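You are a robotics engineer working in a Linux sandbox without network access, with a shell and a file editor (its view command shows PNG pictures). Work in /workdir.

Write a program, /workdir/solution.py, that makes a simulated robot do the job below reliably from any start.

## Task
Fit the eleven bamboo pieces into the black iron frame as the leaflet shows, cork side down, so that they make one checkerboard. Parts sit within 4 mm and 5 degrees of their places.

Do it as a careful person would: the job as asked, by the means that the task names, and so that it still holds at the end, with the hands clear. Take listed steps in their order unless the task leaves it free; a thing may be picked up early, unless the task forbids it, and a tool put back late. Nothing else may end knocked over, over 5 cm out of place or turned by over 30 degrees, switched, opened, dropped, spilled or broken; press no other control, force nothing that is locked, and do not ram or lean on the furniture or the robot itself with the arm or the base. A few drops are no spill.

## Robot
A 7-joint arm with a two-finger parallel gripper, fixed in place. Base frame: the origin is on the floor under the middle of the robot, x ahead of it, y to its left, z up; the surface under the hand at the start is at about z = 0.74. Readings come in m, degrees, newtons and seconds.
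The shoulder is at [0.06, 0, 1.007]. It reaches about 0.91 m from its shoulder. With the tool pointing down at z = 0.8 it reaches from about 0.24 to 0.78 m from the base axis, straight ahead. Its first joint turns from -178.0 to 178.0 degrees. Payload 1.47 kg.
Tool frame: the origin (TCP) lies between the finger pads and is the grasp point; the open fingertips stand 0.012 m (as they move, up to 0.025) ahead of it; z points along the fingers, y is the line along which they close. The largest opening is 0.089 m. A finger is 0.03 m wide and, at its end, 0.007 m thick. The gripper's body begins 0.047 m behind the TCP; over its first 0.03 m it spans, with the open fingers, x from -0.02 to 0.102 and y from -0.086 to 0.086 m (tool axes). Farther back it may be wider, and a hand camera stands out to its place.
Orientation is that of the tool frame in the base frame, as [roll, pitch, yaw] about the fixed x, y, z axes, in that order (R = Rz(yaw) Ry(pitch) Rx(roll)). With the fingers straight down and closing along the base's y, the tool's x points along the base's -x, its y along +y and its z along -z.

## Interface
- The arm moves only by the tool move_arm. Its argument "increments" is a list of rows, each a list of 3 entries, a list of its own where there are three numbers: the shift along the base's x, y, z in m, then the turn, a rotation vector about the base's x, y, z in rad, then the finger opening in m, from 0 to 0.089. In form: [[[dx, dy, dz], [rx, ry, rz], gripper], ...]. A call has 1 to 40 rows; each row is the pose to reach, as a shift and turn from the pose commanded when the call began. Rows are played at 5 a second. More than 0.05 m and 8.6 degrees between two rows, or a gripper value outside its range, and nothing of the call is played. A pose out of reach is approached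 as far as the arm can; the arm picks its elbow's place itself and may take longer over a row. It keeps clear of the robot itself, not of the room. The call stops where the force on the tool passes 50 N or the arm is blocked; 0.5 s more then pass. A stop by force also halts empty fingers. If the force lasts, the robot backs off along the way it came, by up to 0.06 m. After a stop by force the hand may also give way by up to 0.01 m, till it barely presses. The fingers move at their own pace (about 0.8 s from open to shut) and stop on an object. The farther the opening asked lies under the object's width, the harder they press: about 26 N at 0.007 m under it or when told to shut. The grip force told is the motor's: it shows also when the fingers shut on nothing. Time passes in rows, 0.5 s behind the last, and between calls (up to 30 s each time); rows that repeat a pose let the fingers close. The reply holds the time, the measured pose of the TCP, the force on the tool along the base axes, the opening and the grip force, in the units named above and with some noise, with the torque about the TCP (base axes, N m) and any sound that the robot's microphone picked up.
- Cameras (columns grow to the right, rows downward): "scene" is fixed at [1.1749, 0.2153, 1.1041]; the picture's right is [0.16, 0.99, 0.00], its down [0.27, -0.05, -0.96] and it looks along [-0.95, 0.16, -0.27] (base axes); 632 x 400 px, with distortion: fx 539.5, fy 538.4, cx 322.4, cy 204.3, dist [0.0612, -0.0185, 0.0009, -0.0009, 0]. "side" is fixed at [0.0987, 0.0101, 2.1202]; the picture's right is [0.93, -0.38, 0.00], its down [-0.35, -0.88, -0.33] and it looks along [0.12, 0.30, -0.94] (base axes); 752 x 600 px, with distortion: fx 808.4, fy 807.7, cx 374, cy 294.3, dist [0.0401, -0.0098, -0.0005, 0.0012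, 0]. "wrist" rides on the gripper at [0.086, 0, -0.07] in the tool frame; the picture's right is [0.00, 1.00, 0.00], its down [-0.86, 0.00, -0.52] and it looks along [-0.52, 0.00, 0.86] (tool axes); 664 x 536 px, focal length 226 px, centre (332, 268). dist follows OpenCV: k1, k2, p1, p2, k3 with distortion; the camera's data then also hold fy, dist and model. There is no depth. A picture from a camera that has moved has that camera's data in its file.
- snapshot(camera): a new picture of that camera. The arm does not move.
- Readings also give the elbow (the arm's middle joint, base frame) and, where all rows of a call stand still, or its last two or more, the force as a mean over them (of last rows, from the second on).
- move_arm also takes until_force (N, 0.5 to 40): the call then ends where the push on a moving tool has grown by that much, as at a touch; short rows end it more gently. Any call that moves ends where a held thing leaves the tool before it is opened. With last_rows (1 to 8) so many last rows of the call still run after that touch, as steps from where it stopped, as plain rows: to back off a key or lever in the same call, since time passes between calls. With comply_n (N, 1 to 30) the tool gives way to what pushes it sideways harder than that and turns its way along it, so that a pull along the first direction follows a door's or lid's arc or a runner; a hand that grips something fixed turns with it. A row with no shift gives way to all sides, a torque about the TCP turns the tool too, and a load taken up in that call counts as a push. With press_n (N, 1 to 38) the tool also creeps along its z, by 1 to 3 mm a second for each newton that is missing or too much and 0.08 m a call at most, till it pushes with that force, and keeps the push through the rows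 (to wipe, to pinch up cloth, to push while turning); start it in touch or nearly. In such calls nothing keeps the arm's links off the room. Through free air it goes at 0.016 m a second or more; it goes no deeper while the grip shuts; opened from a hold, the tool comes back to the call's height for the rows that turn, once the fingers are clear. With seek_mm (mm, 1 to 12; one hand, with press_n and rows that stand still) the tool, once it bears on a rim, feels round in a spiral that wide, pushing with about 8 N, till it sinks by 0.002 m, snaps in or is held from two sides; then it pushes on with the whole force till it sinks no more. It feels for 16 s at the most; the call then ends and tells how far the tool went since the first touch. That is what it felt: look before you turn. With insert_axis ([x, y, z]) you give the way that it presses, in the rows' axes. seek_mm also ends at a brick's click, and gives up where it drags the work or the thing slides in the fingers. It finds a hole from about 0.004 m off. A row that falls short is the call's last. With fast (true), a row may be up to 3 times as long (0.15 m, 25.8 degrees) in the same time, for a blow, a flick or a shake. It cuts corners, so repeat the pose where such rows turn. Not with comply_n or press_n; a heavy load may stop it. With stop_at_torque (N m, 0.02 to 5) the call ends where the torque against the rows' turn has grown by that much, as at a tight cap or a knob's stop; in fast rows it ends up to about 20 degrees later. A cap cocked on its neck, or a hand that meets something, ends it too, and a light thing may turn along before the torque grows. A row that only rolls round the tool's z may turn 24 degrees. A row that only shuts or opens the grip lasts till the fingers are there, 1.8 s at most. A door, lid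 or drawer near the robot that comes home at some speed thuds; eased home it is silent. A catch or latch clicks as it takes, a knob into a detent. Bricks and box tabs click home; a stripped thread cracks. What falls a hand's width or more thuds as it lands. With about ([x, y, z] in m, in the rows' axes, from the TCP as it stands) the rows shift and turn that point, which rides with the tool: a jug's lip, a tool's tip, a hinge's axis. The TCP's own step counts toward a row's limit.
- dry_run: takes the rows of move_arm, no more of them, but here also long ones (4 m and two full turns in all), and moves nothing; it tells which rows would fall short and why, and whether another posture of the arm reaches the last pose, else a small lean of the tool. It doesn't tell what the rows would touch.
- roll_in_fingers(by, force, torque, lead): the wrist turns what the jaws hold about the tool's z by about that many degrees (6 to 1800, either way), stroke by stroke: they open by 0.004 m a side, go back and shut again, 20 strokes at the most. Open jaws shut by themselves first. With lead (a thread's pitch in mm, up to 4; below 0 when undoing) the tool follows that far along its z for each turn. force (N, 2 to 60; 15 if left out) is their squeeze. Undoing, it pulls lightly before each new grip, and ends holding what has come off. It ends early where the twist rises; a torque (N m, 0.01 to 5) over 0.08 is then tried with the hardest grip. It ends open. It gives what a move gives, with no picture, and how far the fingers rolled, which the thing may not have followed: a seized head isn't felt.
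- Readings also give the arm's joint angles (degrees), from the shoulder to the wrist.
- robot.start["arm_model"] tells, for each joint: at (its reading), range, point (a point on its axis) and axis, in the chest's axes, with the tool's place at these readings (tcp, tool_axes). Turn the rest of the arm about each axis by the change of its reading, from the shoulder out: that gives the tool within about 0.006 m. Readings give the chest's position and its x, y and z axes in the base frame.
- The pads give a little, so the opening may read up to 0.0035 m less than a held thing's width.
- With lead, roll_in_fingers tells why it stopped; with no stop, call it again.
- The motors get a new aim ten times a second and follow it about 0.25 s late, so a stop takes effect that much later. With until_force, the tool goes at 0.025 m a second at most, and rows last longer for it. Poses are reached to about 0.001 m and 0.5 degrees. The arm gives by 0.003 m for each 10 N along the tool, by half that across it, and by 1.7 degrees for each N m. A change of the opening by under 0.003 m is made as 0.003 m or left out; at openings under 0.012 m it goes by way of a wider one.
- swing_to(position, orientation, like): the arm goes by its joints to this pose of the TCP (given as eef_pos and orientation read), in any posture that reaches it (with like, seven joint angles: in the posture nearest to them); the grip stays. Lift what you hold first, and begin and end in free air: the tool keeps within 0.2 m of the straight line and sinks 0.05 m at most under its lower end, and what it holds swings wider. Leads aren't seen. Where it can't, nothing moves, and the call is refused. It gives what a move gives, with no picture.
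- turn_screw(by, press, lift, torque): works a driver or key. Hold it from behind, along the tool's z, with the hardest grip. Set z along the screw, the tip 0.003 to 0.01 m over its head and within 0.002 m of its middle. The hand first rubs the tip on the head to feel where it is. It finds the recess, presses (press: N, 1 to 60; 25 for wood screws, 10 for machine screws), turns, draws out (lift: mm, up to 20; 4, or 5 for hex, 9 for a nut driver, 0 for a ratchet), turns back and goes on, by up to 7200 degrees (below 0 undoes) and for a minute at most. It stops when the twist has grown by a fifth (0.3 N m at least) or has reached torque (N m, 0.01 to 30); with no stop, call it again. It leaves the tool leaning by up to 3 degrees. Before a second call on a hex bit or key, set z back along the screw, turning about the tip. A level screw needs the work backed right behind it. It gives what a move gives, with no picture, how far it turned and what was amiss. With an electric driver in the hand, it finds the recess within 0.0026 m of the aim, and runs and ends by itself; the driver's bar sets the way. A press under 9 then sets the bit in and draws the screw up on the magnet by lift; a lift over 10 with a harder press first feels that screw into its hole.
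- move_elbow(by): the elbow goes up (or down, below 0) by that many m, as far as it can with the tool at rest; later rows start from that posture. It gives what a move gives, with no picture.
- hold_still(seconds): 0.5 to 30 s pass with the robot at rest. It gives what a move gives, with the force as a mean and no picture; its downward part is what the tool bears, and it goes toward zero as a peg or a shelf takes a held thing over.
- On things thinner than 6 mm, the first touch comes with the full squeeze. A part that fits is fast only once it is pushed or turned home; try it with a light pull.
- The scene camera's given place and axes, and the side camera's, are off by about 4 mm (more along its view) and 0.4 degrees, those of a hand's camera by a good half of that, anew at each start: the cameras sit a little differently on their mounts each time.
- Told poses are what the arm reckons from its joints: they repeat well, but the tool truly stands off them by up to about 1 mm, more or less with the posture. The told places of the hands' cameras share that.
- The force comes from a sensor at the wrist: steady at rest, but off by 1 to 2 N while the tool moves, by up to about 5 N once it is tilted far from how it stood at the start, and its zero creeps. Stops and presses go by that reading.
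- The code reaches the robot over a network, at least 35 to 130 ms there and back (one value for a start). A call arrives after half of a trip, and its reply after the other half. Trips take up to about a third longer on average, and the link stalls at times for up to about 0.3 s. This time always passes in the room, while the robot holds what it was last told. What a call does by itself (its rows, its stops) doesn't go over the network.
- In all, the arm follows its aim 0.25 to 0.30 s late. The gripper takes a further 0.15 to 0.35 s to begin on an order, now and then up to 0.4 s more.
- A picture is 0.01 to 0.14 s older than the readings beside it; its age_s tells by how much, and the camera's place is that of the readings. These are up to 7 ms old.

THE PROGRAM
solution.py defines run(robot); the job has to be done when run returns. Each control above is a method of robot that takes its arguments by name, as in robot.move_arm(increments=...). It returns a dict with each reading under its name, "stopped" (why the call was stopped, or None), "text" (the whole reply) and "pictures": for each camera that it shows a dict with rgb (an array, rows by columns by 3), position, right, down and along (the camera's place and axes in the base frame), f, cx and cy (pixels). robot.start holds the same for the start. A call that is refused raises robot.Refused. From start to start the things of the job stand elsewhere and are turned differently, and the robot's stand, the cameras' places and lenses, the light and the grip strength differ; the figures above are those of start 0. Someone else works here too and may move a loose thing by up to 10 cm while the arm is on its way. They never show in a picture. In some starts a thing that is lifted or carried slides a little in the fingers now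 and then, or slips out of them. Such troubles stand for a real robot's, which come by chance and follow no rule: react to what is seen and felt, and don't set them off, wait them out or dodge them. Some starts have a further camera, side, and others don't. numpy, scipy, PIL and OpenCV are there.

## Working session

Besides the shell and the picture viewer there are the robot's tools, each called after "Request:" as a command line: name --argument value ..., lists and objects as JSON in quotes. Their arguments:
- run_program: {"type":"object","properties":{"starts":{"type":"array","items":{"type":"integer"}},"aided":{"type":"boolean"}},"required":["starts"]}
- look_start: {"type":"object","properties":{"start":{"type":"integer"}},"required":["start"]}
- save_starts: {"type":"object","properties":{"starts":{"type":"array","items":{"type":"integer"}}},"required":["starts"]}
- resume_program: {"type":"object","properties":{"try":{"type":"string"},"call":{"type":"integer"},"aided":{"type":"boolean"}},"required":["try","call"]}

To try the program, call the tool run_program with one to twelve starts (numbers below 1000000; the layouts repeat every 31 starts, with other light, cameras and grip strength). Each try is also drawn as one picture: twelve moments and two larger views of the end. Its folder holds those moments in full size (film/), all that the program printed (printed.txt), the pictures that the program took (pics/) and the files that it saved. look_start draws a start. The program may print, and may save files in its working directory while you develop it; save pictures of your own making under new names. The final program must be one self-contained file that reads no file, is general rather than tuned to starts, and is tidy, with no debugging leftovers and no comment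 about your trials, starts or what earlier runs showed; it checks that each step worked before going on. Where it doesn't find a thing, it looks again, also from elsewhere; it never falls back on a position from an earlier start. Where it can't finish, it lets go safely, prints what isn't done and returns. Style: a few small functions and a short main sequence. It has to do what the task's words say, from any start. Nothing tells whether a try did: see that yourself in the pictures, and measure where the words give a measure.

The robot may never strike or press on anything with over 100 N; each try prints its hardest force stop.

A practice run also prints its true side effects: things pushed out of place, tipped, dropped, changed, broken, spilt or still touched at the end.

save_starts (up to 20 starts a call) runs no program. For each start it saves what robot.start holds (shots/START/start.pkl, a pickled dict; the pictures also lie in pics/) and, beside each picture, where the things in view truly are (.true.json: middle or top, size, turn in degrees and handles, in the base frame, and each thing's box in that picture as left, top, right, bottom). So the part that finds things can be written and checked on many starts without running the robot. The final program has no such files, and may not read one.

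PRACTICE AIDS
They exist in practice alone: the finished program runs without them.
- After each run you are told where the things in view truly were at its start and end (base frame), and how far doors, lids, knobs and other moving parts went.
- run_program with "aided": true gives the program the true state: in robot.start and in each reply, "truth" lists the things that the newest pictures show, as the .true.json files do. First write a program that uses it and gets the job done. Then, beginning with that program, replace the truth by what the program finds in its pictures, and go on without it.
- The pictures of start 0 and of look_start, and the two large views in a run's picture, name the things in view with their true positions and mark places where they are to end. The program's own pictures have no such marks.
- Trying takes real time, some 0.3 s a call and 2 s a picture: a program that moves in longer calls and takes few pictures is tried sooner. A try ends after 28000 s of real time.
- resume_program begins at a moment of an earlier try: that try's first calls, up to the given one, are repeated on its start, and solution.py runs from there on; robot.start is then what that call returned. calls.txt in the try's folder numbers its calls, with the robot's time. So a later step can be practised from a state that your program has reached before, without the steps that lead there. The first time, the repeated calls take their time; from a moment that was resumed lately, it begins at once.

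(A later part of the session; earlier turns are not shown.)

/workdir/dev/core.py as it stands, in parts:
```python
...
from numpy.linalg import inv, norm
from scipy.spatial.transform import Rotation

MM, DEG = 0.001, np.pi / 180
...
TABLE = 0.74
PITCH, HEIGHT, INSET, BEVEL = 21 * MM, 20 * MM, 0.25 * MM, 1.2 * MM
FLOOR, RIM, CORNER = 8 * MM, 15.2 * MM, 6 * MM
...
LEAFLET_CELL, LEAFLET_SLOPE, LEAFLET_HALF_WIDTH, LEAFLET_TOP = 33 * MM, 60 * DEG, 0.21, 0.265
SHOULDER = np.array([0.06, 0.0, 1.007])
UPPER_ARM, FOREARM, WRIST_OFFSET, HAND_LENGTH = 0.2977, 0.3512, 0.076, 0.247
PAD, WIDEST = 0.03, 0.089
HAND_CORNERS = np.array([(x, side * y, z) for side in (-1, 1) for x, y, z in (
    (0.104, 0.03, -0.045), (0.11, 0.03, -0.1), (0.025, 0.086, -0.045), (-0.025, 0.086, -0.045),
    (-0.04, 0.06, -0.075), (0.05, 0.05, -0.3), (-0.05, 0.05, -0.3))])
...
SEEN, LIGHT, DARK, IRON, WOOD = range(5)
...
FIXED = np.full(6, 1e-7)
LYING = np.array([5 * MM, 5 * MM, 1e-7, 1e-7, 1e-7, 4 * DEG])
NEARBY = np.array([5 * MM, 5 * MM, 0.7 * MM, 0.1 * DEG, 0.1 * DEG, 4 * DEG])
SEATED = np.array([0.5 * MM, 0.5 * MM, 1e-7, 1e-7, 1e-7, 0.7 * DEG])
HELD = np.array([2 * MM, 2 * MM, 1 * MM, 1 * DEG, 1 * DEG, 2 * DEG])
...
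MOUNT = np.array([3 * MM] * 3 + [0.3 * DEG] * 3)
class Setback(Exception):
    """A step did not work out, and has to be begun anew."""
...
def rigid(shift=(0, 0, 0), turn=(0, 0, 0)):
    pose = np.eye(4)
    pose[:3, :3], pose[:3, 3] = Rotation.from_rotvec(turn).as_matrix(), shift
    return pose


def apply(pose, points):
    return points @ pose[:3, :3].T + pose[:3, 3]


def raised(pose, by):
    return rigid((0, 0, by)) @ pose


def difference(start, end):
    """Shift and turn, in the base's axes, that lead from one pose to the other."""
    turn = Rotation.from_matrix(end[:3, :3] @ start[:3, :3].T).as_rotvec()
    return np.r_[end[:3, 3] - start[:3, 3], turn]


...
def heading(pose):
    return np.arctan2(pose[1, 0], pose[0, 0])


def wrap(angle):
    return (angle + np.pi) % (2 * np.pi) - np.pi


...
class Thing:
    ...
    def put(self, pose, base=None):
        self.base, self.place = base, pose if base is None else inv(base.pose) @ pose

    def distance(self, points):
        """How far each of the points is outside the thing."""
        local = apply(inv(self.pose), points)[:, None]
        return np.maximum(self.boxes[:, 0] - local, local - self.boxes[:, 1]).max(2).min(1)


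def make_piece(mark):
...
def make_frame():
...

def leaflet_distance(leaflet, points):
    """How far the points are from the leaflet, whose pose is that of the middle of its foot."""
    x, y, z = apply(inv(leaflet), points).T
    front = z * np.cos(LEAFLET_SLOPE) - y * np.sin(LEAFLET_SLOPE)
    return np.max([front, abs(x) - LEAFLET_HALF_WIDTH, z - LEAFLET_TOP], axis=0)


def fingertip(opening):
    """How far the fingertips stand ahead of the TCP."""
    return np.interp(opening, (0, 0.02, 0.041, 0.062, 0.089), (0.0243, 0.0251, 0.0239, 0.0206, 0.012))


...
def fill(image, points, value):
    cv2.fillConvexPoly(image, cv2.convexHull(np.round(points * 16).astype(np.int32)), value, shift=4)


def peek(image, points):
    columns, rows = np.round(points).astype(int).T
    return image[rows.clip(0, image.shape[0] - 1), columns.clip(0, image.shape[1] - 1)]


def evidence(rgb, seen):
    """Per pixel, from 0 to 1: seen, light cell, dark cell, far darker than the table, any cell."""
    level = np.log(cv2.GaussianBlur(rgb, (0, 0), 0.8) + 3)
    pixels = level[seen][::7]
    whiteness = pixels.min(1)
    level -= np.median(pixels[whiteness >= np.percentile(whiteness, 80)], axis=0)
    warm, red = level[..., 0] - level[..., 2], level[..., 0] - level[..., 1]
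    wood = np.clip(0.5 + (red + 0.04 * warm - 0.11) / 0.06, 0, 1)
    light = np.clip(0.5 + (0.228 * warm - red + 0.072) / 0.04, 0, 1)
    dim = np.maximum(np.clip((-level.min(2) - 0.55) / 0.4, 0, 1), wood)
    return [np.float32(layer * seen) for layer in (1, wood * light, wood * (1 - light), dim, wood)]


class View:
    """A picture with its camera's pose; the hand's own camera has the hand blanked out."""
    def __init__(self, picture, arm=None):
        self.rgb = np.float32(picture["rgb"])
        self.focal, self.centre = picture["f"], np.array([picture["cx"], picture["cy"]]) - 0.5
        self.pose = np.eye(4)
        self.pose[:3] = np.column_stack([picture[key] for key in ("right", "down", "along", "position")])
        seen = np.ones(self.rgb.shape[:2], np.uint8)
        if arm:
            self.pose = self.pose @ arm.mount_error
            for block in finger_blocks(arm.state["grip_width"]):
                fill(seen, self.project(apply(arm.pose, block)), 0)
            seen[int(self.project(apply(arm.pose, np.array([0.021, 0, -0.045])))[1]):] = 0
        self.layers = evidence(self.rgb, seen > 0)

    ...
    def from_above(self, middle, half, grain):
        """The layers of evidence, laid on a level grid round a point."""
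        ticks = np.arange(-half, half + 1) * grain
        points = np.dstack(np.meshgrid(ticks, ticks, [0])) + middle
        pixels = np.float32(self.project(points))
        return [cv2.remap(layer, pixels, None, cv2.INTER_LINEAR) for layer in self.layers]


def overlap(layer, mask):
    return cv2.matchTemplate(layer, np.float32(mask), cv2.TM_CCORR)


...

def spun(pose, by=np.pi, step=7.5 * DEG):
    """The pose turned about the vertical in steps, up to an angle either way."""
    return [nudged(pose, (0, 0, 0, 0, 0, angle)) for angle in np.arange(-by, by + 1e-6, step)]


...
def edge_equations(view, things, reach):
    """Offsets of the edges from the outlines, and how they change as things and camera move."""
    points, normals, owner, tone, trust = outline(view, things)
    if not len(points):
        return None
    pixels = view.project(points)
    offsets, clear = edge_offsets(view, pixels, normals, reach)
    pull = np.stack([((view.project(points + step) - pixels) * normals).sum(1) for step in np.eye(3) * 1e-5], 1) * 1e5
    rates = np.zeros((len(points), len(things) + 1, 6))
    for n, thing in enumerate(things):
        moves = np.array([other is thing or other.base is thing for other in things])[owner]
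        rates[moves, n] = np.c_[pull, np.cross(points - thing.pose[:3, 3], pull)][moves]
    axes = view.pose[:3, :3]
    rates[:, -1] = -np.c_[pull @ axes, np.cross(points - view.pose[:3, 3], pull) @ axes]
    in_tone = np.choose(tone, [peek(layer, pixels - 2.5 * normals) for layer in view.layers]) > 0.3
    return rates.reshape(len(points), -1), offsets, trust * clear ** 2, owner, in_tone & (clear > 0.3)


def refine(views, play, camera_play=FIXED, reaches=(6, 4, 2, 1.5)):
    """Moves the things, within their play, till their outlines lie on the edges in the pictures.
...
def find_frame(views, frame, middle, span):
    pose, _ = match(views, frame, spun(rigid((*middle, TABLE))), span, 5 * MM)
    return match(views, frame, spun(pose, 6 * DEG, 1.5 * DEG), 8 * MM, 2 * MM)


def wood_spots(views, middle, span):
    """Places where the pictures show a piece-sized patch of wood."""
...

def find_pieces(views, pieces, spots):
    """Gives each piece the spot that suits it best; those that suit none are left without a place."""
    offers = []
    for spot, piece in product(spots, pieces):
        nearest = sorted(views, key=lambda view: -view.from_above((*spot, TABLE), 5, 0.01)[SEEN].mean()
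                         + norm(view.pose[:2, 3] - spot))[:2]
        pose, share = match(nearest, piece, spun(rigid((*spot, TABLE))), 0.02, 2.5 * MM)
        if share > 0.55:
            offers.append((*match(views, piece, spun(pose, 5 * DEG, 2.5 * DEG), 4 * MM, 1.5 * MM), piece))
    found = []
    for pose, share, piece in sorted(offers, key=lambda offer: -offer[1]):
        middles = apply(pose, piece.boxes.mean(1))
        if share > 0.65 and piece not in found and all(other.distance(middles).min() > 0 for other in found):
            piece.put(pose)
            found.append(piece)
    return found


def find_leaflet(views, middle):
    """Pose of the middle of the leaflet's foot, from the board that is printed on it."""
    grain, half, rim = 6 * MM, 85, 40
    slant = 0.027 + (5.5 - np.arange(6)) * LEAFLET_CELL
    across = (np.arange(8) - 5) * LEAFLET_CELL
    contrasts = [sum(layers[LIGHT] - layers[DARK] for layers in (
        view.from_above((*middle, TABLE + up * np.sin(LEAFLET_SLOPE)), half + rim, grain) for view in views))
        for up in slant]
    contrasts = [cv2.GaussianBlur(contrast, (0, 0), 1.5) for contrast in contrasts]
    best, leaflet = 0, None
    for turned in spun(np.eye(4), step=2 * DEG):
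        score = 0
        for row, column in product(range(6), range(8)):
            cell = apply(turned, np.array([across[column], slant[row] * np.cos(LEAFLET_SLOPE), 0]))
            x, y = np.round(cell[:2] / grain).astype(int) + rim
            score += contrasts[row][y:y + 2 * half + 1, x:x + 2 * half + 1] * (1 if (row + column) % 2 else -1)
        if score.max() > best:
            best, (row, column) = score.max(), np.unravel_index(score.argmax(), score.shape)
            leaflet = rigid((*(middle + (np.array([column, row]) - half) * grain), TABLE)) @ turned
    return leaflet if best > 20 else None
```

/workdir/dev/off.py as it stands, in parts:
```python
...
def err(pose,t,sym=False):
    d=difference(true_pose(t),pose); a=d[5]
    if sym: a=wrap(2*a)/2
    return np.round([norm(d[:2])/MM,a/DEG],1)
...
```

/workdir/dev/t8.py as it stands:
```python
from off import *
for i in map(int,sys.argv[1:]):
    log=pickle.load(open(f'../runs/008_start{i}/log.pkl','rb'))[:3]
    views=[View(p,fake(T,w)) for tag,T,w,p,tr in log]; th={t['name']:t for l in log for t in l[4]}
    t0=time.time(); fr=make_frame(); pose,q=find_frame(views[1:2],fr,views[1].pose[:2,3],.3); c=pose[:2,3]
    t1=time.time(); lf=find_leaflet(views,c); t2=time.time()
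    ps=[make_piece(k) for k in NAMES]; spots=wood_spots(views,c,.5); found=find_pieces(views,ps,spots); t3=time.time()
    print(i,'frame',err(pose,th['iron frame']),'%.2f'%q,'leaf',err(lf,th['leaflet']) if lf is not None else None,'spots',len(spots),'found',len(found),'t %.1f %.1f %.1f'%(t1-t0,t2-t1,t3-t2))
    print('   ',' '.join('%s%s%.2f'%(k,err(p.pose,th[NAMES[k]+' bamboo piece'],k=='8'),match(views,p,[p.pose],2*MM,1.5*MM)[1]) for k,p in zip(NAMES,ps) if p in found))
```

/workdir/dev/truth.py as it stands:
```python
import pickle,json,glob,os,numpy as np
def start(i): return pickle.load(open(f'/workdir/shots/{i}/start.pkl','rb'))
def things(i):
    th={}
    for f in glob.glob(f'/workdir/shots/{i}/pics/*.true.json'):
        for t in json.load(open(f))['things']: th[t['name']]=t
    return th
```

View /workdir/dev/g.png

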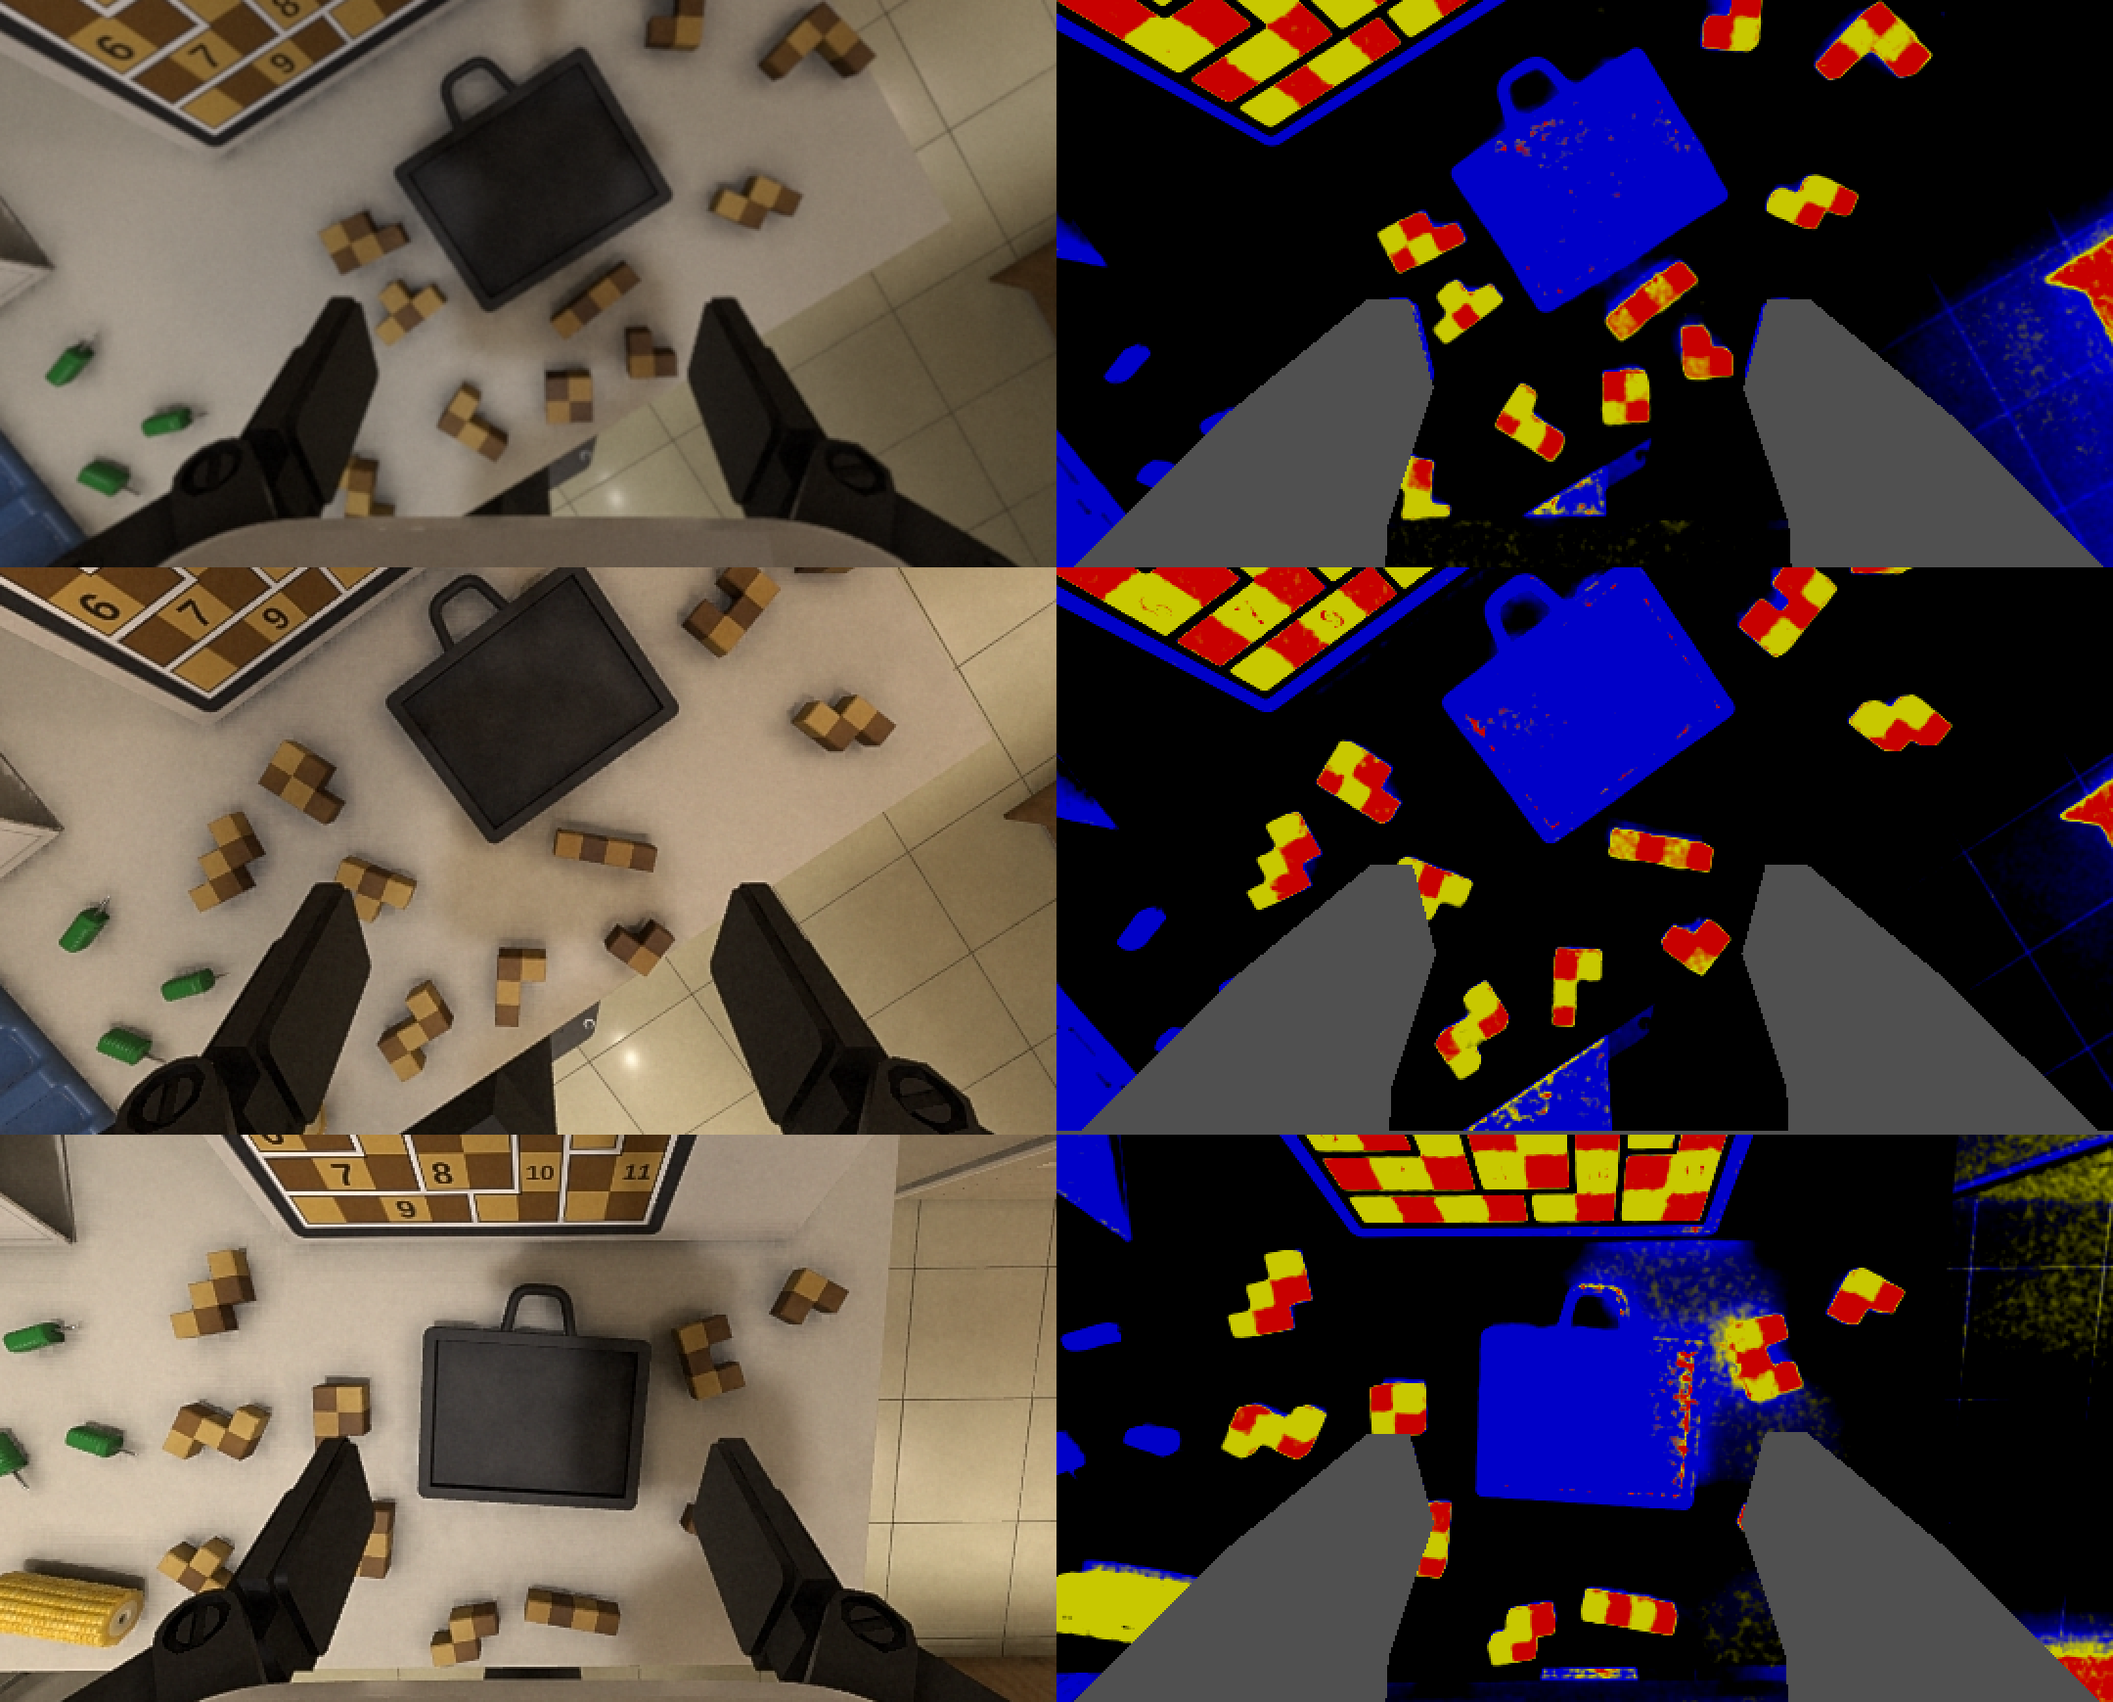

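```bash
cd /workdir/dev; python - <<'E'
s=open('core.py').read()
s=s.replace("from scipy.spatial.transform import Rotation\n","from scipy import fft\nfrom scipy.spatial.transform import Rotation\n")
s=s.replace("light = np.clip(0.5 + (0.228 * warm - red + 0.072) / 0.04, 0, 1)","light = np.clip(0.5 + (0.228 * warm - red + 0.076) / 0.05, 0, 1)")
s=s.replace("np.clip((-level.min(2) - 0.55) / 0.4, 0, 1)","np.clip((-level.min(2) - 0.6) / 0.5, 0, 1)")
a=s.index("def overlap("); b=s.index("def spun(")
s=s[:a]+'''def overlap(layer, masks):
    """The layer's sum under each mask, for every shift that keeps the mask inside it."""
    size, shifts = (fft.next_fast_len(len(layer)),) * 2, len(layer) - masks.shape[1] + 1
    spectrum = fft.rfft2(layer, size) * fft.rfft2(np.float32(masks), size).conj()
    return fft.irfft2(spectrum, size)[:, :shifts, :shifts]


def stamps(thing, poses, eye, middle, grain, border):
    """For each pose, the thing's tones as they look from the eye, cast on the level of middle."""
    blocks = [np.array([apply(pose, block) for pose in poses]) for block in thing.blocks]
    cast = [(eye - middle + (block - eye) * (middle[2] - eye[2]) / (block[..., 2:] - eye[2]))[..., :2] / grain
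            for block in blocks]
    cast = [points - 0.35 * np.sign(points - points.mean(1, keepdims=True)) for points in cast]
    half = int(min(max(abs(points).max() for points in cast), 0.25 / grain)) + border + 1
    tones = np.zeros((len(poses), 2 * half + 1, 2 * half + 1), np.uint8)
    far_to_near = np.argsort([-norm(block.mean(1) - eye, axis=1) for block in blocks], axis=0).T
    for n, order in enumerate(far_to_near):
        for k in order:
            fill(tones[n], cast[k][n] + half, thing.tones[k])
    return tones


def match(views, thing, poses, span, grain):
    """The best of the poses, shifted by up to span, and how well it explains the pictures (0 to 1)."""
    middle = poses[0][:3, 3] + (0, 0, 0.012)
    margin, border = int(span / grain), round(0.008 / grain)
    any_tone, weight = (IRON, 3) if IRON in thing.tones else (WOOD, 1)
    hits = np.zeros((len(poses), 2 * margin + 1, 2 * margin + 1), np.float32)
    area = hits + (PITCH / grain) ** 2 / 2
    for view in views:
        tones = stamps(thing, poses, view.pose[:3, 3], middle, grain, border)
        layers = view.from_above(middle, tones.shape[1] // 2 + margin, grain)
        around = np.array([cv2.dilate(stamp, None, iterations=border) > 0 for stamp in tones]) & (tones == 0)
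        hits += sum(overlap(layers[tone], tones == tone) for tone in set(thing.tones))
        area += overlap(layers[SEEN], tones > 0) + weight * overlap(layers[any_tone], around)
    share = hits / area
    n, row, column = np.unravel_index(share.argmax(), share.shape)
    return rigid(((column - margin) * grain, (row - margin) * grain, 0)) @ poses[n], share.max()


'''+s[b:]
s=s.replace("""    in_tone = np.choose(tone, [peek(layer, pixels - 2.5 * normals) for layer in view.layers]) > 0.3
    return rates.reshape(len(points), -1), offsets, trust * clear ** 2, owner, in_tone & (clear > 0.3)
""","""    filled = (tone == IRON) | (peek(view.layers[WOOD], pixels - 2.5 * normals) > 0.3)
    return rates.reshape(len(points), -1), offsets, trust * clear ** 2, owner, filled & (clear > 0.3)
""")
a=s.index("def find_pieces("); b=s.index("def find_leaflet(")
s=s[:a]+'''def find_pieces(views, pieces, spots):
    """Puts the pieces on the spots that suit them best, and returns those that got a place."""
    offers = []
    for spot in spots:
        def hindrance(view):
            return norm(view.pose[:2, 3] - spot) - view.from_above((*spot, TABLE), 5, 0.01)[SEEN].mean()
        clearest = sorted(views, key=hindrance)[:2]
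        for piece in pieces:
            pose, share = match(clearest[:1], piece, spun(rigid((*spot, TABLE)), step=10 * DEG), 0.02, 2.5 * MM)
            if share > 0.55:
                offers.append((*match(clearest, piece, spun(pose, 6 * DEG, 3 * DEG), 5 * MM, 1.5 * MM), piece))
    found = []
    for pose, share, piece in sorted(offers, key=lambda offer: -offer[1]):
        middles = apply(pose, piece.boxes.mean(1))
        if share > 0.6 and piece not in found and all(other.distance(middles).min() > 0 for other in found):
            piece.put(pose)
            found.append(piece)
    return found


'''+s[b:]
s+='''

# ---------------------------------------------------------------- the arm

def hand_pose(position, yaw, lean=0.0, roll=0.0):
    """Fingers down, the camera on the side of yaw, the fingertips tilted toward that side by lean."""
    return rigid(position, Rotation.from_euler("ZXY", (yaw, np.pi + roll, lean)).as_rotvec())


def posture(pose):
    """With the elbow up: the distance from shoulder to wrist, the wrist's bend and the hand's twist."""
    axis = pose[:3, 2]
    back = pose[:3, 3] - HAND_LENGTH * axis - SHOULDER
    across = back - axis * (back @ axis)
    wrist = back - WRIST_OFFSET * across / norm(across)
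    stretch = norm(wrist)
    cosine = (FOREARM ** 2 + stretch ** 2 - UPPER_ARM ** 2) / (2 * FOREARM * stretch)
    pitch = np.arcsin(wrist[2] / stretch) - np.arccos(np.clip(cosine, -1, 1))
    forearm = np.r_[np.cos(pitch) * wrist[:2] / norm(wrist[:2]), np.sin(pitch)] @ pose[:3, :3]
    return stretch, np.arccos(forearm[2]), -np.arctan2(forearm[1], forearm[0])


def to_polar(pose):
    """Radius, bearing, height, turn, lean and roll of the hand, about the arm's first axis."""
    yaw, roll, lean = Rotation.from_matrix(pose[:3, :3] * (1, -1, -1)).as_euler("ZXY")
    x, y = pose[:2, 3] - SHOULDER[:2]
    bearing, twist = np.arctan2(y, x), posture(pose)[2]
    return np.array([np.hypot(x, y), bearing, pose[2, 3], wrap(yaw - bearing + twist) - twist, -lean, roll])


def from_polar(radius, bearing, height, turn=0.0, lean=0.0, roll=0.0):
    x, y = SHOULDER[:2] + radius * np.array([np.cos(bearing), np.sin(bearing)])
    return hand_pose((x, y, height), bearing + turn, lean, roll)


def strain(pose, leaflet, slack=0.0):
    """What a pose of the hand costs: infinite out of reach, at a joint's end or too near the leaflet."""
    stretch, bend, twist = posture(pose)
    corners = apply(pose, HAND_CORNERS)
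    room = row_room = 1.0
    if leaflet is not None:
        room = leaflet_distance(leaflet, corners).min()
        row_room = leaflet_distance(leaflet, corners, half_width=1.0).min()
    margins = np.array([(UPPER_ARM + FOREARM - 0.01 - stretch) / 0.02, (bend - 15 * DEG) / (15 * DEG),
                        (164 * DEG - abs(twist)) / (15 * DEG), (room - 0.014) / 0.02,
                        (corners[:, 2].min() - TABLE - 0.025) / 0.01])
    if margins.min() < -slack:
        return np.inf
    return np.maximum(1 - margins, 0).sum() + np.clip(1 - row_room / 0.03, 0, 3)


def route(start, end, leaflet):
    """Poses from start to end, round the arm's first axis, drawn back as far as the way needs it."""
    first, last = to_polar(start), to_polar(end)
    for limit in (1.0, 0.7, 0.65, 0.6, 0.55, 0.5, 0.45, 0.4):
        corners = [first, np.r_[min(first[0], limit), first[1:]], np.r_[min(last[0], limit), last[1:]], last]
        poses = []
        for a, b in zip(corners, corners[1:]):
            radius, bearing, height, turn, lean, roll = b - a
            count = max(norm((radius, bearing * max(a[0], b[0]), height)) / 0.035,
                        norm((bearing + turn, lean, roll)) / (7.5 * DEG))
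            poses += [from_polar(*polar) for polar in np.linspace(a, b, int(np.ceil(count)) + 1)[1:]]
        if all(strain(pose, leaflet, slack=0.3) < np.inf for pose in poses[1:-1]):
            break
    return poses + [end]


class Arm:
    """The robot, with its last readings and the error of its hand camera's told place."""

    def __init__(self, robot):
        self.robot, self.state = robot, robot.start
        self.opening, self.mount_error = WIDEST, np.eye(4)

    @property
    def pose(self):
        turn = Rotation.from_euler("xyz", self.state["orientation"], degrees=True)
        return rigid(self.state["eef_pos"], turn.as_rotvec())

    def look(self):
        return View(self.robot.snapshot(camera="wrist")["pictures"]["wrist"], self)

    def play(self, changes, **options):
        """Plays rows of shift and turn, and tells whether they ran to their end."""
        rows = [[*np.round(change, 4).reshape(2, 3).tolist(), float(self.opening)] for change in changes]
        self.state = self.robot.move_arm(increments=rows, **options)
        return not self.state["stopped"]

    def follow(self, poses):
        for first in range(0, len(poses), 22):
            start = self.pose
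            if not self.play([difference(start, pose) for pose in poses[first:first + 22]]):
                raise Setback(self.state["stopped"])

    def rise(self, by):
        if not self.play(np.linspace(0, (0, 0, by, 0, 0, 0), int(by / 0.02) + 2)[1:]):
            raise Setback(self.state["stopped"])

    def lower(self, by, force, step=2 * MM):
        """Goes straight down until a touch, and tells how much of the way was left."""
        goal = self.pose[2, 3] - by
        self.play(np.linspace(0, (0, 0, -by, 0, 0, 0), min(int(by / step), 38) + 2)[1:], until_force=force)
        return self.pose[2, 3] - goal

    def set_fingers(self, opening):
        self.opening = np.clip(opening, 0, WIDEST)
        self.play(np.zeros((3, 6)))
        return self.state["grip_width"]

    def settle(self, goal):
        """Homes in on a pose more finely than the arm's smallest step, by coming at it anew."""
        tolerance = np.array([0.22 * MM, 0.22 * MM, 1.5 * MM, 0.35 * DEG, 0.35 * DEG, 0.18 * DEG])
        jog = np.array([3 * MM, 3 * MM, 3 * MM, 1.5 * DEG, 1.5 * DEG, 1.5 * DEG])
        for attempt in range(10):
            error = difference(self.pose, goal)
            off = abs(error) > tolerance * (1 + attempt / 15)
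            if not off.any():
                return
            error = off * np.where(abs(error) > 4 * tolerance, error, error / 2)
            if not self.play([error + off * jog, error, error]):
                raise Setback(self.state["stopped"])

    def raise_elbow(self):
        """Swings the arm into its upright posture, with the camera on the outer side."""
        radius, bearing, height = to_polar(self.pose)[:3]
        pose = from_polar(np.clip(radius, 0.4, 0.5), bearing, max(height, 1.0))
        angles = Rotation.from_matrix(pose[:3, :3]).as_euler("xyz", degrees=True)
        self.state = self.robot.swing_to(position=pose[:3, 3].tolist(), orientation=angles.tolist(),
                                         like=[bearing / DEG, -5, 0, 120, 0, 70, 0])


# ---------------------------------------------------------------- choosing grips

Grip = namedtuple("Grip", "pose width cost")
Plan = namedtuple("Plan", "cost grip opening goal")


def pad_spans(lean, depth):
    """Along a leaning pad: where it comes near the piece's top, where it bears, and its lowest height."""
    x, z = np.meshgrid(np.linspace(-PAD / 2, PAD / 2, 31), np.linspace(-0.03, 0, 31))
    along, _, up = apply(hand_pose((0, 0, 0), 0, lean), np.c_[x.ravel(), 0 * x.ravel(), z.ravel()]).T
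    spans = [along[up < up.min() + depth - below] for below in (-MM, 2.5 * MM)]
    near, bearing = (np.array([span.min(), span.max()]) for span in spans)
    return near + (-2.5 * MM, 2.5 * MM), bearing + (MM, -MM), up.min()


def walls(cells, near, bearing):
    """The outermost walls between the pads, and the stretch over which the pads face each other on them."""
    between = cells[(cells[:, 1, 0] > near[0]) & (cells[:, 0, 0] < near[1])]
    if not len(between):
        return None
    sides = between[:, 0, 1].min(), between[:, 1, 1].max()
    start, end = bearing
    for n, side in enumerate(sides):
        wall = between[abs(between[:, n, 1] - side) < MM][:, :, 0].clip(*bearing)
        wall = wall[wall[:, 1] > wall[:, 0] + MM]
        start, end = max(start, wall.min(initial=1)), min(end, wall.max(initial=-1))
    return (*sides, start, end) if end - start > 6 * MM and sides[1] - sides[0] < 0.07 else None


def grips(piece, lean, depth):
    """The best grips from above on each side of the piece, as poses of the hand in the piece's axes."""
    near, bearing, lowest = pad_spans(lean, depth)
    for quarter in range(4):
        basis = rigid(turn=(0, 0, quarter * np.pi / 2))
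        cells = np.sort(piece.boxes @ basis[:3, :3], axis=1)
        middle, options = cells.mean((0, 1)), []
        for x in np.arange(-0.06, 0.06, 1.5 * MM):
            if found := walls(cells, near + x, bearing + x):
                left, right, start, end = found
                cost = (3 * max(1 - (end - start) / 0.018, 0) + abs((start + end) / 2 - middle[0]) / 0.02
                        + (right - left) / 0.06 + abs(lean) / (15 * DEG))
                tip = hand_pose((x, (left + right) / 2, HEIGHT - depth - lowest), 0, lean)
                options.append((x, Grip(basis @ tip @ rigid((0, 0, -fingertip(right - left))), right - left, cost)))
        while options:
            best_x, best = min(options, key=lambda option: option[1].cost)
            options = [option for option in options if abs(option[0] - best_x) > 0.012]
            yield best


def finger_points(pose, width, opening):
    """Points of the space that the fingers' ends sweep between a grip and an opening."""
    tip = fingertip(width)
    sideways = np.linspace(width / 2 + MM, opening / 2 + 0.009, 3)
    points = product(np.linspace(-0.017, 0.017, 4), np.r_[-sideways, sideways], (tip, tip - 0.01, tip - 0.02))
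    return apply(pose, np.array(list(points)))


def room(things, points):
    return min([thing.distance(points).min() for thing in things], default=1.0)


class Work:
    """The arm and all that is known about the things."""

    def __init__(self, robot):
        self.arm, self.frame, self.leaflet = Arm(robot), make_frame(), None
        self.pieces = [make_piece(mark) for mark in "123456789AB"]
        self.table_points = []

    @property
    def seated(self):
        return [piece for piece in self.pieces if piece.base is self.frame]

    def things(self, but=None):
        return [thing for thing in [self.frame] + self.pieces if thing.place is not None and thing is not but]

    def slot(self, piece):
        return self.frame.pose @ piece.slot

    def travel(self, pose):
        self.arm.follow(route(self.arm.pose, pose, self.leaflet))


def taking(work, piece, pose, grip):
    """Cost and finger opening for taking the piece, lying at a pose, with a grip."""
    hand = pose @ grip.pose
    cost = strain(hand, work.leaflet) + strain(raised(hand, HOVER), work.leaflet)
    if cost < np.inf:
        for extra, spare in enumerate((0.016, 0.008)):
            if room(work.things(but=piece), finger_points(hand, grip.width, grip.width + spare)) > MM:
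                return cost / 2 + 2 * extra, grip.width + spare
    return np.inf, None


def release_height(work, piece, hand, width):
    """How far above its place the hand has to let go, for the fingers to stay clear of all else."""
    points = finger_points(hand, width, width + RELEASE)
    heights = np.arange(0.5 * MM, 0.016, 0.5 * MM)
    return next((up for up in heights if room(work.things(but=piece), points + (0, 0, up)) > 0.7 * MM), np.inf)


def slot_grips(work, piece):
    """Grips with which the piece can be set into its slot, with the cost of that added."""
    usable = []
    for lean, depth in product(np.array([0, 8, 16, 24, -8, -16]) * DEG, (7 * MM, 10 * MM)):
        for grip in grips(piece, lean, depth):
            hand = work.slot(piece) @ grip.pose
            cost = (strain(hand, work.leaflet) + strain(raised(hand, CARRY), work.leaflet)) / 2
            if cost < np.inf and (drop := release_height(work, piece, hand, grip.width)) < 9 * MM:
                usable.append(grip._replace(cost=grip.cost + cost + (drop - depth) / 0.008))
    return sorted(usable, key=lambda grip: grip.cost)


def best_plan(work, piece, pose, options):
    plans = [Plan(np.inf, None, None, None)]
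    for grip in options:
        cost, opening = taking(work, piece, pose, grip)
        plans.append(Plan(cost + grip.cost, grip, opening, None))
    return min(plans, key=lambda plan: plan.cost)


def free_places(work, piece):
    """Level poses on bare table within easy reach, in groups of one spot each, the nearest first."""
    known = np.float32(work.table_points)
    hull, others = cv2.convexHull(known), work.things(but=piece)
    spots = []
    for spot in product(*(np.arange(low, high, 0.02) for low, high in zip(known.min(0), known.max(0)))):
        space = room(others, np.array([(*spot, TABLE)]))
        if cv2.pointPolygonTest(hull, spot, True) > 0.02 and space > 0.04 and 0.42 < norm(spot - SHOULDER[:2]) < 0.67:
            spots.append((norm(spot - piece.pose[:2, 3]) - 5 * min(space, 0.075), spot))
    for _, spot in sorted(spots)[:40]:
        poses = spun(rigid((*spot, TABLE), (0, 0, heading(piece.pose))), step=20 * DEG)[1:]
        yield [pose for pose in poses if room(others, apply(pose, np.vstack(piece.blocks))) > 0.012]


def plan_move(work, piece):
    """A grip that takes the piece to its slot or, failing that, to a place from where one does."""
    final = slot_grips(work, piece)
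    plan = best_plan(work, piece, piece.pose, final)
    if plan.cost < 6:
        return plan
    first = [best_plan(work, piece, piece.pose, [grip]) for lean in np.array([0, 15, 25, 35, 45, 55, 62]) * DEG
             for grip in grips(piece, lean, 0.014)]
    first = sorted(first, key=lambda option: option.cost)[:6]
    for poses in free_places(work, piece):
        detours = [Plan(option.cost + taking(work, piece, pose, option.grip)[0] + then, option.grip, option.opening, pose)
                   for pose in poses if (then := best_plan(work, piece, pose, final[:12]).cost) < plan.cost - 2
                   for option in first if option.cost < np.inf]
        detour = min(detours, key=lambda option: option.cost, default=plan)
        if detour.cost < np.inf and detour is not plan:
            return detour
        if plan.cost < np.inf:
            return plan
    if plan.cost == np.inf:
        raise Setback(f"no grip reaches {piece.name} and its slot")
    return plan


# ---------------------------------------------------------------- the job

def look_from(work, radius, bearing, height, turn=0, lean=0):
    work.travel(from_polar(radius, bearing, height, turn * DEG, lean * DEG))
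    return work.arm.look()


def spot_frame(work):
    """Brings the hand camera over the frame, from where the first pictures show it, and finds it."""
    arm, frame = work.arm, work.frame
    views = [View(picture, arm if name == "wrist" else None) for name, picture in arm.robot.start["pictures"].items()]
    pose, share = match(views, frame, spun(rigid((*arm.pose[:2, 3], TABLE)), np.pi / 2), 0.65, 8 * MM)
    arm.raise_elbow()
    own = to_polar(arm.pose)[1]
    guess = np.arctan2(*(pose[:2, 3] - SHOULDER[:2])[::-1]) if share > 0.45 else own
    for bearing in (guess, own, own - 35 * DEG, own + 35 * DEG, own - 70 * DEG):
        view = look_from(work, 0.5, bearing, 1.02, lean=25)
        pose, share = find_frame([view], frame, view.pose[:2, 3], 0.35)
        frame.put(pose)
        if share > 0.6 and refine([view], {frame: LYING}, MOUNT)[frame] > 0.6:
            return view
    raise Setback("the frame is not to be seen")


def survey(work):
    """Finds frame, leaflet and pieces, and with them the true place of the hand's camera."""
    arm, frame = work.arm, work.frame
    views = [spot_frame(work)]
    views[0].pose = views[0].told
    middle = frame.pose[:2, 3]
    bearing = np.arctan2(*(middle - SHOULDER[:2])[::-1])
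    for radius, aside, turn, lean in ((0.56, -28, 0, 25), (0.5, -17, 90, 0), (0.5, 17, -90, 0), (0.56, 28, 0, 25)):
        views.append(look_from(work, radius, bearing + aside * DEG, 1.02, turn, lean))
    work.leaflet = find_leaflet(views, middle)
    find_pieces(views, work.pieces, wood_spots(views, middle, 0.55))
    refine(views, dict.fromkeys(work.things(), LYING), MOUNT, (6, 5, 4, 3, 2, 1.5))
    arm.mount_error = inv(views[0].told) @ views[0].pose
    work.table_points = [thing.pose[:2, 3] for thing in work.things()]


def backdrop(work):
    return dict.fromkeys(work.things(), FIXED)


def measure_piece(work, piece):
    """Measures a lying piece from close by, and tells whether it is still about where it was."""
    view, before = work.arm.look(), piece.pose
    level = rigid((*before[:2, 3], TABLE), (0, 0, heading(before)))
    pose, share = match([view], piece, spun(level, 16 * DEG, 4 * DEG), 0.02, 1.5 * MM)
    piece.put(pose)
    if share < 0.6 or refine([view], backdrop(work) | {piece: NEARBY})[piece] < 0.5:
        piece.place = None
        raise Setback(f"{piece.name} is not where it was")
    change = difference(before, piece.pose)
    return norm(change[:3]) < 6 * MM and norm(change[3:]) < 5 * DEG


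def take(work, piece, plan):
    arm, grip = work.arm, plan.grip
    hand = piece.pose @ grip.pose
    arm.follow([raised(hand, 0.025), raised(hand, 0.018)])
    if arm.lower(arm.pose[2, 3] - hand[2, 3], force=5) > 1.5 * MM:
        raise Setback(f"the fingers met something at {piece.name}")
    if abs(arm.set_fingers(grip.width - 0.009) - grip.width + MM) > 3 * MM:
        raise Setback(f"the fingers did not close on {piece.name}")
    aside = apply(inv(arm.pose), hand[:3, 3])[1]
    piece.put(rigid(-aside * arm.pose[:3, 1]) @ piece.pose, arm)
    arm.rise(TABLE + FLOOR + CARRY - piece.pose[2, 3])


def let_go(work, piece, width):
    arm = work.arm
    arm.set_fingers(width + RELEASE)
    piece.put(piece.pose)
    arm.rise(0.035)


def set_down(work, piece, goal, width):
    arm = work.arm
    work.travel(raised(goal, FLOOR + CARRY) @ inv(piece.place))
    arm.lower(piece.pose[2, 3] - TABLE + MM, force=3)
    let_go(work, piece, width)


def measure_frame(work, piece, play):
    """Measures the frame, the pieces in it and one more piece, all in the same picture."""
    frame, view = work.frame, work.arm.look()
    frame.put(rigid((*frame.pose[:2, 3], TABLE), (0, 0, heading(frame.pose))))
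    plays = backdrop(work) | dict.fromkeys(work.seated, SEATED) | {frame: NEARBY, piece: play}
    shares = refine([view], plays)
    if shares[frame] < 0.5:
        raise Setback("the frame is not where it was")
    if shares[piece] < 0.5:
        raise Setback(f"{piece.name} is not as expected")


def insert(work, piece, width):
    arm = work.arm
    for _ in range(4):
        work.travel(raised(work.slot(piece), CARRY) @ inv(piece.place))
        measure_frame(work, piece, HELD)
        hand = work.slot(piece) @ inv(piece.place)
        if norm(difference(arm.pose, raised(hand, CARRY))[:3]) < 4 * MM:
            break
    arm.settle(raised(hand, HEIGHT + 4 * MM))
    height = release_height(work, piece, hand, width)
    left = arm.lower(arm.pose[2, 3] - hand[2, 3] - height, force=6, step=MM)
    if left > 1.5 * MM:
        arm.rise(left + 0.02)
        raise Setback(f"{piece.name} did not go in")
    let_go(work, piece, width)
    piece.put(work.slot(piece), work.frame)
    measure_frame(work, piece, HELD)


def move_piece(work, piece):
    plan = plan_move(work, piece)
    work.arm.opening = plan.opening
    work.travel(raised(piece.pose @ plan.grip.pose, HOVER))
    if not measure_piece(work, piece):
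        return
    take(work, piece, plan)
    if plan.goal is None:
        insert(work, piece, plan.grip.width)
    else:
        set_down(work, piece, plan.goal, plan.grip.width)


def run(robot):
    work = Work(robot)
    try:
        survey(work)
        for piece in work.pieces:
            while piece not in work.seated:
                move_piece(work, piece)
    except Setback as setback:
        print("Not done:", setback)
    work.arm.rise(0.1)
'''
s=s.replace("def leaflet_distance(leaflet, points):","def leaflet_distance(leaflet, points, half_width=LEAFLET_HALF_WIDTH):").replace("abs(x) - LEAFLET_HALF_WIDTH,","abs(x) - half_width,")
s=s.replace("PAD, WIDEST = 0.03, 0.089\n","PAD, WIDEST = 0.03, 0.089\nHOVER, CARRY, RELEASE = 0.045, 0.035, 0.008\n")
s=s.replace("""        self.pose = np.eye(4)
        self.pose[:3] = np.column_stack([picture[key] for key in ("right", "down", "along", "position")])
""","""        self.told = self.pose = np.eye(4)
        self.told[:3] = np.column_stack([picture[key] for key in ("right", "down", "along", "position")])
""").replace("self.pose = self.pose @ arm.mount_error","self.pose = self.told @ arm.mount_error")
open('core.py','w').write(s)
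E
sed -i "s/k=='8'/k in '38'/" t8.py; python t8.py 1 9 12 20 22
cat > t10.py <<'E'
from off import *
import truth
for i in (1,5,13):
    pass
for i in range(31):
    s=truth.start(i); th=truth.things(i); rb=types.SimpleNamespace(start=s); arm=Arm(rb); fr=make_frame(); t0=time.time()
    out=[]
    for names in (s['pictures'],('wrist','scene')):
        views=[View(p,arm if n=='wrist' else None) for n,p in s['pictures'].items() if n in names]
        pose,q=match(views,fr,spun(rigid((*arm.pose[:2,3],TABLE)),np.pi/2),.65,8*MM); out+=[len(views),int(err(pose,th['iron frame'],1)[0]),'%.2f'%q]
    print(i,*out,end=' | ')
print(time.time()-t0, posture(arm.pose), s['joint angles'], to_polar(arm.pose))
s=truth.start(0); arm=Arm(types.SimpleNamespace(start=s)); print(np.array(posture(arm.pose))/[1,DEG,DEG], s['joint angles'], to_polar(arm.pose)/[1,DEG,1,DEG,DEG,DEG])
E
python t10.py
```

```text
1 frame [5.1 1. ] 0.79 leaf [3.1 0. ] spots 20 found 11 t 0.1 0.2 1.4
    1[2.6 1. ]0.75 2[2.6 0. ]0.76 3[ 3. -2.]0.72 4[ 0.7 -1. ]0.73 5[ 3.1 -0. ]0.75 6[1.3 3. ]0.78 7[ 3. -1.]0.68 8[3.7 1. ]0.68 9[3.1 1. ]0.74 A[ 2.1 -0. ]0.75 B[1.9 1. ]0.77
9 frame [2.5 1. ] 0.93 leaf [0.9 0. ] spots 20 found 11 t 0.0 0.2 1.4
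    1[ 2.1 -1. ]0.81 2[1.9 1. ]0.79 3[ 2. -2.]0.74 4[2.3 1. ]0.79 5[ 2. -0.]0.78 6[ 3. -0.]0.77 7[3.4 1. ]0.76 8[2.5 2. ]0.77 9[ 2.9 -1. ]0.63 A[ 3.1 -3. ]0.67 B[ 1.4 -0. ]0.78
12 frame [1.9 0.5] 0.91 leaf [ 3.2 -1. ] spots 17 found 11 t 0.0 0.2 1.2
    1[5. 2.]0.70 2[ 2.5 -0. ]0.74 3[ 4.8 -2. ]0.74 4[1.4 1. ]0.69 5[ 4.7 -0. ]0.73 6[4.6 1. ]0.71 7[2.1 1. ]0.67 8[ 3.3 -1. ]0.65 9[2.8 1. ]0.64 A[5.2 1. ]0.67 B[2. 2.]0.71
20 frame [1.4 0.5] 0.80 leaf [ 2.1 -2. ] spots 15 found 11 t 0.1 0.2 1.1
    1[311.6  98. ]0.70 2[2.4 1. ]0.76 3[ 3.5 -2. ]0.74 4[2.4 1. ]0.66 5[ 4.7 -1. ]0.74 6[1. 2.]0.65 7[ 3. -1.]0.64 8[ 2.1 -1. ]0.72 9[1. 1.]0.66 A[ 1.7 -2. ]0.68 B[2.4 2. ]0.75
22 frame [ 1.3 -1.5] 0.89 leaf [1.1 0. ] spots 17 found 10 t 0.0 0.2 1.1
    1[ 0.1 -2. ]0.66 2[4.1 1. ]0.72 4[ 3.5 -0. ]0.66 5[1.3 1. ]0.68 6[ 3.1 -1. ]0.65 7[ 3.2 -1. ]0.65 8[4.2 1. ]0.70 9[ 1.6 -2. ]0.59 A[2.2 2. ]0.63 B[ 0.1 -0. ]0.62
0 3 5 0.85 2 10 0.88 | 1 3 3 0.80 2 10 0.79 | 2 3 6 0.88 2 1 0.86 | 3 3 4 0.83 2 4 0.83 | 4 3 4 0.85 2 4 0.88 | 5 3 6 0.81 2 5 0.82 | 6 3 4 0.87 2 6 0.84 | 7 3 5 0.77 2 8 0.77 | 8 3 8 0.80 2 8 0.76 | 9 3 0 0.83 2 0 0.83 | 10 3 13 0.76 2 21 0.78 | 11 3 6 0.81 2 5 0.80 | 12 3 2 0.87 2 2 0.87 | 13 3 2 0.78 2 586 0.80 | 14 3 5 0.82 2 7 0.83 | 15 3 4 0.84 2 4 0.85 | 16 3 3 0.83 2 3 0.83 | 17 3 10 0.81 2 10 0.84 | 18 3 1 0.85 2 6 0.83 | 19 3 1 0.83 2 1 0.83 | 20 3 3 0.76 2 641 0.87 | 21 3 2 0.87 2 2 0.87 | 22 3 9 0.72 2 9 0.81 | 23 3 5 0.80 2 10 0.84 | 24 3 8 0.83 2 8 0.86 | 25 3 3 0.86 2 3 0.84 | 26 3 7 0.83 2 7 0.81 | 27 3 4 0.79 2 4 0.78 | 28 3 1 0.87 2 8 0.85 | 29 3 5 0.86 2 5 0.84 | 30 3 8 0.87 2 8 0.88 | 0.2622082233428955 (np.float64(0.4276516159755205), np.float64(1.5953067753455932), np.float64(-2.671735719972236)) [74.3, -26.2, -37.9, 120.3, -16.0, 81.2, -138.1] [ 3.78393261e-01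  4.69202451e-01  1.06290000e+00  2.67239020e+00
 -1.74532925e-03  2.22044605e-16]
[   0.43242596   81.97353032 -132.53910725] [46.3, -9.0, 1.2, 119.8, 0.2, 69.2, -132.6] [ 4.29822347e-01  4.74608928e+01  1.00860000e+00  1.32539107e+02
 -1.27222187e-14  1.27222187e-14]
```

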